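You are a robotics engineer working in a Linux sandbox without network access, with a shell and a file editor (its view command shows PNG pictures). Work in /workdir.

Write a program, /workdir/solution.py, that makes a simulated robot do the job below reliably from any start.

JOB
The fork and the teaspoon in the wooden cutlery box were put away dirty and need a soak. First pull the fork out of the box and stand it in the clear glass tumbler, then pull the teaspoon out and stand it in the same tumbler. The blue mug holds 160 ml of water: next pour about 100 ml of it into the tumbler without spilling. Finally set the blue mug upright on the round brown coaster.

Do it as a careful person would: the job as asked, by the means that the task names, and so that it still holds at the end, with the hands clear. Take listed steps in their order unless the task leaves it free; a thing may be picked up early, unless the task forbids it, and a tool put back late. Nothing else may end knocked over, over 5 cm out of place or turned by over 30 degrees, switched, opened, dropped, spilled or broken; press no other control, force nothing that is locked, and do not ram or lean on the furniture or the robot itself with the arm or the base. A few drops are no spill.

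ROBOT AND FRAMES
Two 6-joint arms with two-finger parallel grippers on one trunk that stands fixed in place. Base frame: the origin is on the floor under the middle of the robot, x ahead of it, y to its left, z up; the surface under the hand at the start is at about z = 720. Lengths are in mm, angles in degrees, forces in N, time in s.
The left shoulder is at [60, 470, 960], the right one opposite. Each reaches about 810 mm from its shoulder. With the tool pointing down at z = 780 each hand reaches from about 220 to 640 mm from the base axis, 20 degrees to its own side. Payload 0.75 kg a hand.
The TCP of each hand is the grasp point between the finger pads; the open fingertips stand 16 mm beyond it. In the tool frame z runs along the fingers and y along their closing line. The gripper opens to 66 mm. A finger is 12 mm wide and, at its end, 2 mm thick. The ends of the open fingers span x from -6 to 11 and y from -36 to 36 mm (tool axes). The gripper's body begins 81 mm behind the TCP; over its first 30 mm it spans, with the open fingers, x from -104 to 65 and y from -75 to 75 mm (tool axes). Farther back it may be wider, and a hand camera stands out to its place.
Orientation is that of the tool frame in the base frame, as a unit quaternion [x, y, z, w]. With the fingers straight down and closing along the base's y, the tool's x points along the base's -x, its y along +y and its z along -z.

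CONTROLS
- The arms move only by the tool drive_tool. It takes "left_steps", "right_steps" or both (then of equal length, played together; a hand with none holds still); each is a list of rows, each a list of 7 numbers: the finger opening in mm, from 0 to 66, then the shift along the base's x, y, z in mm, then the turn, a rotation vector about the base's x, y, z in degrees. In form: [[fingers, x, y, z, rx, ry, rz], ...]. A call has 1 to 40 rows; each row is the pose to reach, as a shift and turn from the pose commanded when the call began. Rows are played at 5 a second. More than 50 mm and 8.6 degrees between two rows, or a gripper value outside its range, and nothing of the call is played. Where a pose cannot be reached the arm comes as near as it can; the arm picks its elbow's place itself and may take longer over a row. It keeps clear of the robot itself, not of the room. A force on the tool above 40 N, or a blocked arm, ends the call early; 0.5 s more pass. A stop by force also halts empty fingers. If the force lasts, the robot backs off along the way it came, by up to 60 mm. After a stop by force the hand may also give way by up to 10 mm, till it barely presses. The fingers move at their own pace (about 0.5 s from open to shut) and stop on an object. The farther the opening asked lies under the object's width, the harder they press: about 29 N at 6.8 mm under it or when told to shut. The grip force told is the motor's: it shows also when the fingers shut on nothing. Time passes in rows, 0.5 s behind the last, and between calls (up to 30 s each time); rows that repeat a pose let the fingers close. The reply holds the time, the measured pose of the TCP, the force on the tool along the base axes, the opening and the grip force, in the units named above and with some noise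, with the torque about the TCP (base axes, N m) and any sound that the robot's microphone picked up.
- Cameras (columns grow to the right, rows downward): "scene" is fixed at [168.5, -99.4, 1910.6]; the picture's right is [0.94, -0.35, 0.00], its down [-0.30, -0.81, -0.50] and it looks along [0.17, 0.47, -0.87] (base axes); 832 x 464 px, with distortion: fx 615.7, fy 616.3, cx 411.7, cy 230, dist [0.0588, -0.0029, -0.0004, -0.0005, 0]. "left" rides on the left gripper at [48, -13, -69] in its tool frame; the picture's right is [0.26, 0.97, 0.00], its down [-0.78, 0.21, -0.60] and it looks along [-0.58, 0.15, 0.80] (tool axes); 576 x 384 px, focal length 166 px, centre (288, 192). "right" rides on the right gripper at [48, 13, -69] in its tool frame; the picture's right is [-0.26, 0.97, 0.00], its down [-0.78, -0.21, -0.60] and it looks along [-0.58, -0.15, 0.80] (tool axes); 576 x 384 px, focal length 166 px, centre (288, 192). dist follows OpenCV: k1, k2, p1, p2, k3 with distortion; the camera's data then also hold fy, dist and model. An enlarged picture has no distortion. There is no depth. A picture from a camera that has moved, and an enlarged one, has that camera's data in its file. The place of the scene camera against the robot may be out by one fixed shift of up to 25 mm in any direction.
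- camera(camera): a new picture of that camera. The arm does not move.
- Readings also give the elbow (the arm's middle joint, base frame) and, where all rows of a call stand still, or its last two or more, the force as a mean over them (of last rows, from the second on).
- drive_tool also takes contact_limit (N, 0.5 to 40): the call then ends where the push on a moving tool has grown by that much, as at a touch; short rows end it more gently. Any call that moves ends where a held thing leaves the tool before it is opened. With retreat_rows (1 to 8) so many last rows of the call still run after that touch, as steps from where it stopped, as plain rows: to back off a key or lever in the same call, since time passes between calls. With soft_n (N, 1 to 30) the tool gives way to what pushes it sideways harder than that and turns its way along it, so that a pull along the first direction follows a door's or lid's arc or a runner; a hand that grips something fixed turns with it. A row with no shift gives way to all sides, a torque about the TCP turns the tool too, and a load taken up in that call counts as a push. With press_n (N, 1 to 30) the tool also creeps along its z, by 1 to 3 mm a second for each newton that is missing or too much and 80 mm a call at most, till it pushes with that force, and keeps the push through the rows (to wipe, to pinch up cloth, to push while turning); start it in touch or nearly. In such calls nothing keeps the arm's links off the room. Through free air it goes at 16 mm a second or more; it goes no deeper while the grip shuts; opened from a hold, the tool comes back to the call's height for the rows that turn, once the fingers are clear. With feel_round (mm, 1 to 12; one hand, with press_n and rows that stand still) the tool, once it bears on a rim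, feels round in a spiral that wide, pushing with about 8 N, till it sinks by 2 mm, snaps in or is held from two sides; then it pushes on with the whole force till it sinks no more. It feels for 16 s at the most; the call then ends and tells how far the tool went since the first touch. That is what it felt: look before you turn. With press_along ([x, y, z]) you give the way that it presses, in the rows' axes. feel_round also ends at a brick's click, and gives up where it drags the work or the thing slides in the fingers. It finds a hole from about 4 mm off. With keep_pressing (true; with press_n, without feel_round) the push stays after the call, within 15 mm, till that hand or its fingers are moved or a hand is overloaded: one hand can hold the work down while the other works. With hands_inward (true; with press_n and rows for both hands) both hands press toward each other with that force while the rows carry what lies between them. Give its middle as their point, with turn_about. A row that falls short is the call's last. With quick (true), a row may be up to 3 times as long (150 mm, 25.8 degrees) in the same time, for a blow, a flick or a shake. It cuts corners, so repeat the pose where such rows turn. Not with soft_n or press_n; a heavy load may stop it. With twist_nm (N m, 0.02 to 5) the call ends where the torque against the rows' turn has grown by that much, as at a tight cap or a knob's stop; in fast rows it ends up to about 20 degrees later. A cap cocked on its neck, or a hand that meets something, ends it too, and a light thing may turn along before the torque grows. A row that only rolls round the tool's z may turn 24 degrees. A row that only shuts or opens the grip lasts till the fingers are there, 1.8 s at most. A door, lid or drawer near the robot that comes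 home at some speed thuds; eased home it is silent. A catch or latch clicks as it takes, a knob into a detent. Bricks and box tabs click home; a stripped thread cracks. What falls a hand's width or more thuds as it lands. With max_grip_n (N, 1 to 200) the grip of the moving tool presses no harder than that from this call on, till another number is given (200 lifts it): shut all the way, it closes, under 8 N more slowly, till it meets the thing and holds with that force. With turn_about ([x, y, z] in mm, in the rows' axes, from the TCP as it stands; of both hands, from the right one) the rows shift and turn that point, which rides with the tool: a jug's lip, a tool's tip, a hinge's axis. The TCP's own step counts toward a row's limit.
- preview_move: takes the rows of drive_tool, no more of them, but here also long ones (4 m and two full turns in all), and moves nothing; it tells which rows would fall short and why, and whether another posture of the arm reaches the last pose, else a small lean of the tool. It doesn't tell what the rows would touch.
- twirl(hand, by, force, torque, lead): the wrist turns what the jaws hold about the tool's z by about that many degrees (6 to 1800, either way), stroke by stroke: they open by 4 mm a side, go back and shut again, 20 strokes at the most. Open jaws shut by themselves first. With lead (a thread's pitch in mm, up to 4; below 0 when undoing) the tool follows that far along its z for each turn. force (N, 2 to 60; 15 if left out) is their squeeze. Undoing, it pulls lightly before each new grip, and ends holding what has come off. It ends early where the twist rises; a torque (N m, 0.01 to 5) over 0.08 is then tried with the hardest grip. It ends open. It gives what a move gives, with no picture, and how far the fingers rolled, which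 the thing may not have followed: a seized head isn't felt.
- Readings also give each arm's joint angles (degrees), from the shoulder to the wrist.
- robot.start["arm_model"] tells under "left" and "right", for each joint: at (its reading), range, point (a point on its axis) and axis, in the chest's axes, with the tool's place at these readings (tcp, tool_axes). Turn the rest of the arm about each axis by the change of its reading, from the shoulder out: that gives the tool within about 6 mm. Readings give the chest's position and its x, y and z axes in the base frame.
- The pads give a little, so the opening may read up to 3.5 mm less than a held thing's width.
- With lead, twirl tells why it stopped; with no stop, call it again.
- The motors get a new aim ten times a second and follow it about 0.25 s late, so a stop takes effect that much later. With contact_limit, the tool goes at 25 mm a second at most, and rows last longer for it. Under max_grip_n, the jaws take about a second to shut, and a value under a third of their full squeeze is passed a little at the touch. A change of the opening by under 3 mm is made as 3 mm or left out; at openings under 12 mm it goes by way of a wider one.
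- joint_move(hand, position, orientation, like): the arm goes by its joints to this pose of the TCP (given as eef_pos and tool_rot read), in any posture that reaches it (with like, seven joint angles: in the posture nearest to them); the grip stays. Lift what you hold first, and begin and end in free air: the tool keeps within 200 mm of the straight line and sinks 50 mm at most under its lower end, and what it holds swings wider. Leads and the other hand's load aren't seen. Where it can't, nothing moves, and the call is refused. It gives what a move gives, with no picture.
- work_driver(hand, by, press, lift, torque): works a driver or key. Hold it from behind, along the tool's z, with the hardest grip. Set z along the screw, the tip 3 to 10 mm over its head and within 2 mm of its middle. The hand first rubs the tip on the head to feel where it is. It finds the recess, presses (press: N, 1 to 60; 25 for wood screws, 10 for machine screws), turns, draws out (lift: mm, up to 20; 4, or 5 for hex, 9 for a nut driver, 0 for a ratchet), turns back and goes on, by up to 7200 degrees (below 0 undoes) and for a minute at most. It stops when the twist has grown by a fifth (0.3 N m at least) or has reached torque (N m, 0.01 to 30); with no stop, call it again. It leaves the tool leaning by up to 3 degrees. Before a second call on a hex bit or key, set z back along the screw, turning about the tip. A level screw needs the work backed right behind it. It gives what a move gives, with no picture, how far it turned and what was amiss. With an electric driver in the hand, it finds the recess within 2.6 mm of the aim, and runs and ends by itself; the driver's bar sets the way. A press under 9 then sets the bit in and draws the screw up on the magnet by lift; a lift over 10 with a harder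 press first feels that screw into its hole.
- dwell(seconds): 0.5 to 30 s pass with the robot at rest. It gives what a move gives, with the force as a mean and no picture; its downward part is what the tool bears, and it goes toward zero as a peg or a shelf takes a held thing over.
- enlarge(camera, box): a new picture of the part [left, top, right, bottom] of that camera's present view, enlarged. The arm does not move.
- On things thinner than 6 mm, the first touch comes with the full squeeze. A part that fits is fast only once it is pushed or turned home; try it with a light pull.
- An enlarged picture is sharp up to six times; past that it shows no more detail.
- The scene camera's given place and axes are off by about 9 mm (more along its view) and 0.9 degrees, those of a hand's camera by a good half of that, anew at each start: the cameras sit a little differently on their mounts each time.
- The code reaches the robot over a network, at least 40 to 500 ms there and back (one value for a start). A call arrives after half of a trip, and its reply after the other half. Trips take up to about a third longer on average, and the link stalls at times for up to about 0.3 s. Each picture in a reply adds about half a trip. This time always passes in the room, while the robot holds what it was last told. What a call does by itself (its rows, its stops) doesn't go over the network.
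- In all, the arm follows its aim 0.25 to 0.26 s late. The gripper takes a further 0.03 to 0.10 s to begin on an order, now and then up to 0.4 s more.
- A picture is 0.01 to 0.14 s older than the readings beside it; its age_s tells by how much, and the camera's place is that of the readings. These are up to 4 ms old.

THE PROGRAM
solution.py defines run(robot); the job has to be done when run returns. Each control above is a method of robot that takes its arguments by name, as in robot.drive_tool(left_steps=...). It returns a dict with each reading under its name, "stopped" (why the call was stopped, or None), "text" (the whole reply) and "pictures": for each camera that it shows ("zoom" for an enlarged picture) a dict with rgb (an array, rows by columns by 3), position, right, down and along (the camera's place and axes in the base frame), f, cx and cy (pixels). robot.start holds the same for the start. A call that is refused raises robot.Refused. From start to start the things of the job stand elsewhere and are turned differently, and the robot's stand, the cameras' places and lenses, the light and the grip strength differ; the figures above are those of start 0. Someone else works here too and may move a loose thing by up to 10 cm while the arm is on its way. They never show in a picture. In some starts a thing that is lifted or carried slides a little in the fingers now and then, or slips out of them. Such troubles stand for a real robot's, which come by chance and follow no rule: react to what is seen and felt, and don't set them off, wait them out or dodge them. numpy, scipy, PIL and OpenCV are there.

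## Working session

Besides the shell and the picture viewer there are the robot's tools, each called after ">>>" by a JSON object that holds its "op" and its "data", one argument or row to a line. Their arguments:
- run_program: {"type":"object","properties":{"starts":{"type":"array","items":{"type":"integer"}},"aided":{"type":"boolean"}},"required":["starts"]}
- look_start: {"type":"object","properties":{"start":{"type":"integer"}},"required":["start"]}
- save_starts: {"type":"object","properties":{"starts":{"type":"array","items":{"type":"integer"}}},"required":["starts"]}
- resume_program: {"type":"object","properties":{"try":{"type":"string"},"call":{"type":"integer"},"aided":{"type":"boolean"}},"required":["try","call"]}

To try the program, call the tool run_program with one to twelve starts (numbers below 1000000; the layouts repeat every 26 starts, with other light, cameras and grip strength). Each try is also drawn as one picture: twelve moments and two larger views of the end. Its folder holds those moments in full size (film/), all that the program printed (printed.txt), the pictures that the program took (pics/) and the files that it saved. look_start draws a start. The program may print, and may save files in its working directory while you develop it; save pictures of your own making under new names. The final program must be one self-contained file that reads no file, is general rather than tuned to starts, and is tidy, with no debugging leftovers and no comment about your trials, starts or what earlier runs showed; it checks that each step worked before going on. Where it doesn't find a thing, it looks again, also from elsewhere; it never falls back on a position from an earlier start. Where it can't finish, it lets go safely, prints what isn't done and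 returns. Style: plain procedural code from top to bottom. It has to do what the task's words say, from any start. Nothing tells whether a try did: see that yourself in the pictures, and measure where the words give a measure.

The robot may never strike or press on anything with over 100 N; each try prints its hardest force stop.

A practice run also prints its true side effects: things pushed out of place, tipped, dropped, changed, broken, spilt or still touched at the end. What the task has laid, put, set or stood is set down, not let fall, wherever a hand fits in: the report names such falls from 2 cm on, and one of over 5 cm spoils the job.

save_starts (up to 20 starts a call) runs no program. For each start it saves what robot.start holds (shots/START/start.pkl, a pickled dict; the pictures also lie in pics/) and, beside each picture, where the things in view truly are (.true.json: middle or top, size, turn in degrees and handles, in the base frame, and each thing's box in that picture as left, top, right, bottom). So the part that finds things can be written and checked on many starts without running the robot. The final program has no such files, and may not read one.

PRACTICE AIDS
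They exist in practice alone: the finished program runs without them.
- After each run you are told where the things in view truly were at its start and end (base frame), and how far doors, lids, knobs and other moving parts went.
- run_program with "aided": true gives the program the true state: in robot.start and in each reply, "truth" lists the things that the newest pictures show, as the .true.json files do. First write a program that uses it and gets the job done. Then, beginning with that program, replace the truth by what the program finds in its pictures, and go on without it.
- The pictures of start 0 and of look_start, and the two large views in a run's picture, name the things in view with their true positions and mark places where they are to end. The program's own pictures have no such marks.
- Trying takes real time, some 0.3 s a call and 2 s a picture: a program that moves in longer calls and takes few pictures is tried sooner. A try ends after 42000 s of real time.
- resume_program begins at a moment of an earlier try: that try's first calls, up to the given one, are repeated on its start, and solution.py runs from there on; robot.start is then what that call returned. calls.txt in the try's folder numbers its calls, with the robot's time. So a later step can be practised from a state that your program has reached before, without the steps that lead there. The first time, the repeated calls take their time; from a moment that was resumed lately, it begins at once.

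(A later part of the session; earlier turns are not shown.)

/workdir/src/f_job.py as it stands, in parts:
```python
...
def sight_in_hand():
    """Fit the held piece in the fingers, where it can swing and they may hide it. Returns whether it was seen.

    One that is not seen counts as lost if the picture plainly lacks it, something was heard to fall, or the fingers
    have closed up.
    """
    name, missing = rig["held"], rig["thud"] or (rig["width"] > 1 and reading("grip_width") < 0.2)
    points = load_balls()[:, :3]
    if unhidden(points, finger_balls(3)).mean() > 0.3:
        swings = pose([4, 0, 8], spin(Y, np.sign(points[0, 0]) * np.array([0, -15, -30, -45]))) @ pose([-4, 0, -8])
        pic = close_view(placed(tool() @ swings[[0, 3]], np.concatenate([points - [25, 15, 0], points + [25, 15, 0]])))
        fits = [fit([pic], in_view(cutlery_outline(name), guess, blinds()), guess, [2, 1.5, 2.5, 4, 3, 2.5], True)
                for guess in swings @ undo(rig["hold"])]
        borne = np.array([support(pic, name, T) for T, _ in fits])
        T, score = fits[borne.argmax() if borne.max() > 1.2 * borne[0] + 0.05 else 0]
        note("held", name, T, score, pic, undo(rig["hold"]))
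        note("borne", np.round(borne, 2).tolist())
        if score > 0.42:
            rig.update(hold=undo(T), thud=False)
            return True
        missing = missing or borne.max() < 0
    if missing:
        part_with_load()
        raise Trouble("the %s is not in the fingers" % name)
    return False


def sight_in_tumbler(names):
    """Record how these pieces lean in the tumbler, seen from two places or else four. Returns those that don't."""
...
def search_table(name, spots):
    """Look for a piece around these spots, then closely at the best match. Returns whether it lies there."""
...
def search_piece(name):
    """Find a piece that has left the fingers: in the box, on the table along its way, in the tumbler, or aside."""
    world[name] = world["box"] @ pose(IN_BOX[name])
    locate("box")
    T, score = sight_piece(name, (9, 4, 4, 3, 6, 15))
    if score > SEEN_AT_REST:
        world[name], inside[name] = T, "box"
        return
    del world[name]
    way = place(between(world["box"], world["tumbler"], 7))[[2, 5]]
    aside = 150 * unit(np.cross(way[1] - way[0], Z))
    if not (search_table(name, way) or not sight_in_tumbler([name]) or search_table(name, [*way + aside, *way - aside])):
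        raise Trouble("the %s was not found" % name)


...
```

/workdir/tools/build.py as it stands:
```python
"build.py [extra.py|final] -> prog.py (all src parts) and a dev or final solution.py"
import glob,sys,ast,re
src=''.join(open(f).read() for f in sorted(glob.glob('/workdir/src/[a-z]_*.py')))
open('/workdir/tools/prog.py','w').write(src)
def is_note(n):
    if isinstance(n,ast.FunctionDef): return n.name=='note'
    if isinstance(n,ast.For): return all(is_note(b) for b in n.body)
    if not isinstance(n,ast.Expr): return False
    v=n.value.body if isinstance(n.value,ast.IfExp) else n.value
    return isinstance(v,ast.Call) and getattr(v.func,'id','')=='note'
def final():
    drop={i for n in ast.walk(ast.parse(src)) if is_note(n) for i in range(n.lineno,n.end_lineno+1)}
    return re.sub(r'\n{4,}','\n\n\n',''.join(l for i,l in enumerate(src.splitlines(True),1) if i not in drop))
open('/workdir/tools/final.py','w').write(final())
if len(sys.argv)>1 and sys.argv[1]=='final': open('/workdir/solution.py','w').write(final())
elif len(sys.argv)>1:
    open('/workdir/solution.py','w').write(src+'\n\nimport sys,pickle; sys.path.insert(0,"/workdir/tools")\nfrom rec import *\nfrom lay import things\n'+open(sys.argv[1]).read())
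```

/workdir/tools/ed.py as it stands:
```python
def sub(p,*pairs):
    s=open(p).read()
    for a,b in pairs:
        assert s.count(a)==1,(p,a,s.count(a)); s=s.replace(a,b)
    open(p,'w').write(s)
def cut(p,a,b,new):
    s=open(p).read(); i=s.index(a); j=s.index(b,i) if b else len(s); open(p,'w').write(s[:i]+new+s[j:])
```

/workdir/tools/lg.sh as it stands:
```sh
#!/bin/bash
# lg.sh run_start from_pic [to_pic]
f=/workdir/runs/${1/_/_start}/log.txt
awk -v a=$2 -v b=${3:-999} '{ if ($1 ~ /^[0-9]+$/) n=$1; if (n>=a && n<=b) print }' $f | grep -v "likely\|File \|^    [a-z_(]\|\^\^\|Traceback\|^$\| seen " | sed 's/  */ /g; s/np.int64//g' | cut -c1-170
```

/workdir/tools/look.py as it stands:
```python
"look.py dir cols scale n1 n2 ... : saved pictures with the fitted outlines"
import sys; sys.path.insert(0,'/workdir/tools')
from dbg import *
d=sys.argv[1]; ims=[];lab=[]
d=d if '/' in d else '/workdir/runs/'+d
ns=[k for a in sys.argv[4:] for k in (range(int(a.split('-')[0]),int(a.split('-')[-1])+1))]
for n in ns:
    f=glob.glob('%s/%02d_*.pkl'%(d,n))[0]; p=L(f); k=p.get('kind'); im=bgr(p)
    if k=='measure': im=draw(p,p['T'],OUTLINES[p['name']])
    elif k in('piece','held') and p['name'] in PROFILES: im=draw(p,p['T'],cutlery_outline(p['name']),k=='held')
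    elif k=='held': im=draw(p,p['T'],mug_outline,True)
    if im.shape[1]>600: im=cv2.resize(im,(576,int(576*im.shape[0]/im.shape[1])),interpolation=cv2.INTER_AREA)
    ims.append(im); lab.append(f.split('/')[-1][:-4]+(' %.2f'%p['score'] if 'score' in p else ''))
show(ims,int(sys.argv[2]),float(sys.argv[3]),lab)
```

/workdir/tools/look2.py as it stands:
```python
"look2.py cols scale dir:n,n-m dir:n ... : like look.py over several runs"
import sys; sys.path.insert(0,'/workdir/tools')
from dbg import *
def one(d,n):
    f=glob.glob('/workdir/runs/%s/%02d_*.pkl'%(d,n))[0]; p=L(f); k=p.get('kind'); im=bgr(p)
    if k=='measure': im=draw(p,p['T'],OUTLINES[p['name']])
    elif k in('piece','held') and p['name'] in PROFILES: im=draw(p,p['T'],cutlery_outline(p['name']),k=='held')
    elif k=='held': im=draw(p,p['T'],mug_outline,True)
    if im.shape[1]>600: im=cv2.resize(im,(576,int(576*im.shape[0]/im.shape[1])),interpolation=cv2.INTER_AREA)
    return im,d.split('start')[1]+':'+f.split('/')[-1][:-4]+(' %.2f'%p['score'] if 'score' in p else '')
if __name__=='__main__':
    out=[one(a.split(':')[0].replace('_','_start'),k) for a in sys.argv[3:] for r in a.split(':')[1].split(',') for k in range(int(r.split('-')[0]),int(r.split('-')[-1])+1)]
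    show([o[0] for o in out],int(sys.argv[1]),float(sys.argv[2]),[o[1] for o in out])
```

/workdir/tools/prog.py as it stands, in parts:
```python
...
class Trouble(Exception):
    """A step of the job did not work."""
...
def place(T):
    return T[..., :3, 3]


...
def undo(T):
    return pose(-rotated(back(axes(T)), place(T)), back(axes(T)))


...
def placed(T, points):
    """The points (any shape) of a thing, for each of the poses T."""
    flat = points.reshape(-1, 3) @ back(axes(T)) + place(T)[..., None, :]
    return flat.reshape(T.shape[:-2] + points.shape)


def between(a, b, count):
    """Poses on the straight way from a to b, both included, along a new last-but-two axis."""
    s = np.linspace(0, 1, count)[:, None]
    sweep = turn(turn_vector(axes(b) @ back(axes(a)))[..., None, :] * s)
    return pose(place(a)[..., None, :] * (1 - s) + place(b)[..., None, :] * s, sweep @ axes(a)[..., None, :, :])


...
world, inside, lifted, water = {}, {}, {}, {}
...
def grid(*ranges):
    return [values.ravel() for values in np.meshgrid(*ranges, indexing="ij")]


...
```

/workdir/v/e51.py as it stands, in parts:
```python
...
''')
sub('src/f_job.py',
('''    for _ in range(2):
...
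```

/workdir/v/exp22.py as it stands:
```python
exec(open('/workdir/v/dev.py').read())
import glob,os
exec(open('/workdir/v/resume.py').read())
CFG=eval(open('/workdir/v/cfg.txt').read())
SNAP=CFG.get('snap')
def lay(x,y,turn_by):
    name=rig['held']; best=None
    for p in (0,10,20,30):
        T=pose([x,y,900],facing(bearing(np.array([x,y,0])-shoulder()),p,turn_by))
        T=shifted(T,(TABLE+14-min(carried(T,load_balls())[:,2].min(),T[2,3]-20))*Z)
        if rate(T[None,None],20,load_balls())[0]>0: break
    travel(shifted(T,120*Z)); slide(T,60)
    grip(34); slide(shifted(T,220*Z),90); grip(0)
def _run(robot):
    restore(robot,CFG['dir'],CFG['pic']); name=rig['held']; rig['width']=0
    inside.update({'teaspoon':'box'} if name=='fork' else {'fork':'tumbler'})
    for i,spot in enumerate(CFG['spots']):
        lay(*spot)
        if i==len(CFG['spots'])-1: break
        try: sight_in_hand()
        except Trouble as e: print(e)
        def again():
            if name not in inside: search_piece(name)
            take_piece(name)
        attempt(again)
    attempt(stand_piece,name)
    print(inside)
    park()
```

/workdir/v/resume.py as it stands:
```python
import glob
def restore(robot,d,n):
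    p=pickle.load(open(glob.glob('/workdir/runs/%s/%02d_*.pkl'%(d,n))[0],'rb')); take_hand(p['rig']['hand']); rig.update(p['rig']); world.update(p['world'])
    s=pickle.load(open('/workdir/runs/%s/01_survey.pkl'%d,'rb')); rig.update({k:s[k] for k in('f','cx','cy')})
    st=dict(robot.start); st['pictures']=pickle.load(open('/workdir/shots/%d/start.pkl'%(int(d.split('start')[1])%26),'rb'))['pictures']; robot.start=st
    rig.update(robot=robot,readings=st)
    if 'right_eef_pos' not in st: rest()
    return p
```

```bash
cd /workdir && bash tools/lg.sh 049_98 1 3 | cut -c1-110; grep "piece teaspoon" runs/049_start98/log.txt | awk '{printf "%s ",$6}'; python3 tools/look2.py 4 1.2 049_98:1
```

```text
 1 c7 t215 held teaspoon 0.35 [7. 6.8 6. ] moved [ 0.9 3.4 -7.1] [ 11.7 -12.6 5.8] 
 2 c7 t215 borne [-0.16, 0.0, -0.21, -0.15]
 2 c10 t221 measure box 0.73 [ 607.6 -196. 720.1] moved [ 0.9 1.9 -1.7] [-0.3 0.4 -0.8] [-0.4 0.3 0.9 1.9 -2.6
 3 c12 t224 piece teaspoon 0.10 [ 641.3 -156.2 833.3] moved [ 9.3 -4.2 0.4] [ 1.3 4. -35.4] 
0.10 0.41 0.44 0.36 0.38 0.30 0.23 0.26 0.32 0.46 0.43 0.46 0.45 0.16 0.46 0.43 0.27 0.35 0.31 0.33 0.23 0.37 0.47 0.42 0.48 0.17 0.09 0.43 0.44 0.27 0.38 0.23 0.19 0.30 0.38 0.37 0.38 0.40 0.19 0.10 0.44 0.44 0.27 0.42 0.26 0.29 0.23 0.35 0.37 0.39 0.41 0.19 0.12 0.45 0.44 0.31 0.37 0.29 0.32 0.23 0.35 0.42 0.37 0.46 0.17 0.09 0.42 0.44 0.37 0.38 0.22 0.23 0.39 0.35 0.48 0.37 0.47 0.42 
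```

View /workdir/v/a.png

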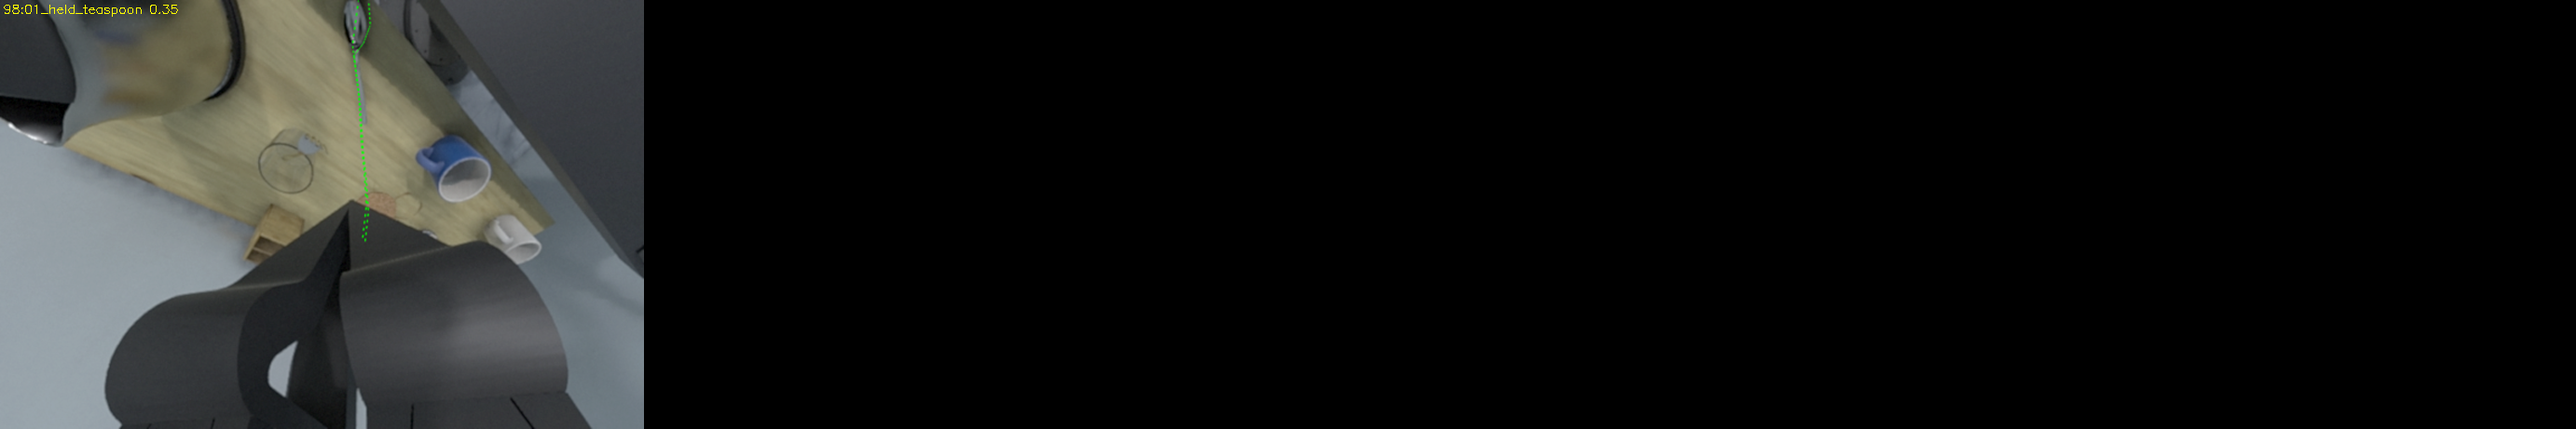

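```bash
cd /workdir && python3 - <<'E'
import sys; sys.path.insert(0,'tools')
from ed import *
sub('src/f_job.py',('missing or borne.max() < 0\n','missing or borne.max() < 0.12\n'),
('''on the table along its way, in the tumbler, or aside."""''','''on the table near its way, in the tumbler, or aside."""'''))
cut('src/f_job.py','    way = place(between(world["box"], world["tumbler"], 7))','        raise Trouble("the %s was not found" % name)','''    y, x = grid([0, 240, -240], [-100, -300])
    spots = placed(world["wall"], np.c_[x, y + place(undo(world["wall"]) @ world["tumbler"])[1] / 2, 0 * x])
    if not (search_table(name, spots[:2]) or not sight_in_tumbler([name]) or search_table(name, spots[2:])):
''')
E
python3 tools/build.py v/exp22.py
```

```text
(no output)
```

>>> {"op": "resume_program", "data": {
  "try": "039_start98",
  "call": 102
}}

```text
start 98: the program ran to its end; ended at 432 s after 102 calls; force stops 0; side effects: none; picture: runs/050_start98/film.png
truly, at the start (base frame, mm): fork middle [589.0, -177.0, 804.0], turned 88.0 degrees; tumbler middle [414.0, -244.0, 766.0], turned 5.0 degrees; teaspoon middle [636.0, -192.0, 784.0], turned -94.0 degrees; mug middle [277.0, -26.0, 767.0], turned -74.0 degrees; coaster middle [447.0, -37.0, 723.0], turned -140.0 degrees; lid middle [454.0, 124.0, 873.0], turned -82.0 degrees; coffee jar middle [454.0, 124.0, 801.0], turned -82.0 degrees; kettle lid middle [349.0, -439.0, 935.0], turned to -0.0 degrees (shut 0.0, open 82.0); lid middle [489.0, 263.0, 930.0], turned -92.0 degrees; sugar bowl lid middle [598.0, 79.0, 796.0], turned -72.0 degrees; water bottle middle [489.0, 263.0, 826.0], turned -92.0 degrees; mug middle [308.0, 242.0, 767.0], turned -92.0 degrees; sugar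 bowl middle [598.0, 79.0, 752.0], turned -72.0 degrees; kettle middle [326.0, -450.0, 835.0], turned -152.0 degrees; lid middle [613.0, 239.0, 827.0], turned -87.0 degrees; cutlery box middle [612.0, -202.0, 767.0], turned -92.0 degrees
truly, at the end (base frame, mm): fork middle [391.0, -263.0, 809.0], turned -147.0 degrees; tumbler middle [414.0, -244.0, 766.0], turned 5.0 degrees; teaspoon middle [427.0, -240.0, 787.0], turned -179.0 degrees; mug middle [277.0, -26.0, 767.0], turned -74.0 degrees; coaster middle [447.0, -37.0, 723.0], turned -140.0 degrees; kettle lid middle [349.0, -439.0, 935.0], turned to -0.0 degrees (shut 0.0, open 82.0); kettle middle [326.0, -450.0, 835.0], turned -152.0 degrees; lid middle [489.0, 263.0, 930.0], turned -92.0 degrees; kettle base middle [352.0, -436.0, 730.0], turned -92.0 degrees; mug middle [308.0, 242.0, 767.0], turned -92.0 degrees; water bottle middle [489.0, 263.0, 826.0], turned -92.0 degrees
truly, parts that move: kettle lid turns from 0 (shut) to 82 (open) degrees: -0 at the start, -0 to -0 on the way, -0 at the end; kettle switch turns from 0 (shut) to 14 (open) degrees: -0 at the start, -0 to -0 on the way, -0 at the end
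the teaspoon is not in the fingers
Trying again: the teaspoon is not in the fingers.
{'fork': 'tumbler', 'teaspoon': 'tumbler'}
```

```bash
cd /workdir; bash tools/lg.sh 050_98 1 | cut -c1-80 | grep -v "measure\|snap\|plan\|slid"; ls runs | tail -3; python3 tools/build.py v/dev.py
```

```text
 1 c7 t215 held teaspoon 0.17 [8.9 0.9 5.7] moved [-0.3 -2.3 -5.2] [ -7.6 -39.7 
 2 c7 t215 borne [-0.29, -0.31, -0.21, -0.15]
 3 c12 t223 piece teaspoon 0.11 [ 646.5 -153. 835. ] moved [14.4 -0.8 2.2] [-1.7
 4 c15 t230 piece teaspoon 0.37 [ 621.7 -294.3 720.7] moved [0. 0. 0.] [0. 0. 0.
 5 c18 t240 piece teaspoon 0.73 [ 287.9 -155.2 721.2] moved [0. 0. 0.] [0. 0. 0.
 6 c21 t250 piece teaspoon 0.80 [ 285. -154.2 722.6] moved [0. 0. 0.] [0. 0. 0.]
 7 c25 t259 piece teaspoon 0.63 [ 283.5 -154. 723.5] moved [ 1.1 0.1 -1.4] [ 0.1
 8 c27 t267 pressed [-0.3 0.6 3.7] [ 2. -1. 11.]
 10 c31 t271 pressed [-2. 1.9 3.8] [-2. -2. 9.]
 10 c32 t275 lifted 5.6 32.9 [ 3.7 -3.1 -2.9]
 10 c34 t276 held teaspoon 0.71 [ 6.8 -2.9 13.2] moved [-2.9 0.1 -2.7] [ 0.4 -1.
 11 c34 t276 borne [0.74, 0.78, 0.63, 0.41]
 12 c45 t309 held teaspoon 0.30 [ 5.9 -4.7 14.8] moved [-1.8 -0.9 1.6] [-43.5 -0
 13 c45 t309 borne [-0.31, -0.35, -0.23, -0.02]
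 13 c45 t309 retry the teaspoon is not in the fingers
 14 c50 t318 piece teaspoon 0.39 [ 621.4 -149.4 829.6] moved [-12.1 -0.8 -1.8] [
 15 c53 t324 piece teaspoon 0.76 [ 333.5 -116. 723.5] moved [0. 0. 0.] [0. 0. 0.
 16 c56 t335 piece teaspoon 0.78 [ 341.7 -122. 722.3] moved [0. 0. 0.] [0. 0. 0.
 17 c59 t345 piece teaspoon 0.75 [ 340.8 -115.1 722.3] moved [0. 0. 0.] [0. 0. 0
 18 c63 t354 piece teaspoon 0.80 [ 336.8 -114.8 721.1] moved [ 3.8 -0.8 1.5] [0.
 19 c66 t364 pressed [ 1.1 -1.2 2.7] [-15. -16. 12.]
 21 c70 t368 pressed [ 3. -0.5 2.8] [ -9. -12. 10.]
 21 c71 t372 lifted 6.1 32.7 [-3.4 0.4 -4.2]
 21 c73 t373 held teaspoon 0.66 [-6.1 -2.2 14.1] moved [-2.1 0. -1.2] [-4.7 -3.2
 22 c73 t373 borne [0.62, 0.72, 0.52, 0.28]
 23 c79 t388 held teaspoon 0.60 [-6.5 -2.3 14.7] moved [-0.1 -0.3 0.6] [-3.4 1.1
 24 c79 t388 borne [0.56, 0.61, 0.2, 0.15]
 24 c79 t388 stand teaspoon [ 11.3 43.3 89.6 59.9 85.2 -117.1]
 26 c86 t398 held teaspoon 0.76 [-6.7 -2.9 15. ] moved [-0.6 -0.1 0.3] [-3.3 0.5
 27 c86 t398 borne [0.87, 0.87, 0.59, 0.46]
 30 c101 t424 piece fork 0.58 [ 332.9 -292.5 863.4] moved [ 1.3 3. -5.1] [-2.2 -
 31 c101 t424 piece fork 0.65 [ 335.5 -291.1 868.6] moved [0. 0. 0.] [0. 0. 0.] 
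 32 c101 t424 piece teaspoon 0.48 [ 459.6 -236. 837. ] moved [ 0.1 -0.6 -1. ] [ 
 33 c101 t424 piece teaspoon 0.70 [ 460.3 -236.1 837.9] moved [0. 0. 0.] [0. 0. 
cpu 28
048_start98
049_start98
050_start98
```

```bash
cd /workdir && ls && wc -l src/*.py && head -c 600 solution.py
```

```text
pics
runs
shots
solution.py
src
src_ctx6
src_ctx7
src_ctx8
start0
tools
v
  251 src/a_arm.py
  219 src/b_eye.py
  400 src/c_plan.py
  216 src/d_find.py
  226 src/e_moves.py
  472 src/f_job.py
 1784 total
import cv2
import numpy as np
from scipy.spatial.transform import Rotation

X, Y, Z = np.eye(3)
TABLE = 720.0
SIDE = {"left": 1, "right": -1}

# Arm: link lengths, the bend of the upper arm, and the joint ranges that plans may use.
# The elbow stays bent, since in a straight arm the joints' friction reads as a large force.
UPPER, FORE, HAND, BEND = 305.9, 300.0, 199.7, 11.31
LOWEST = np.array([-170, -95, 50, -168, 14, -168])
HIGHEST = np.array([170, 66, 165, 168, 120, 168])
LADEN = np.array([0, 0, 13, 0, 0, 0])
TOOL_AXES = np.array([[0.0, 0, 1], [0, 1, 0], [-1, 0, 0]])
# Degrees that each join
```

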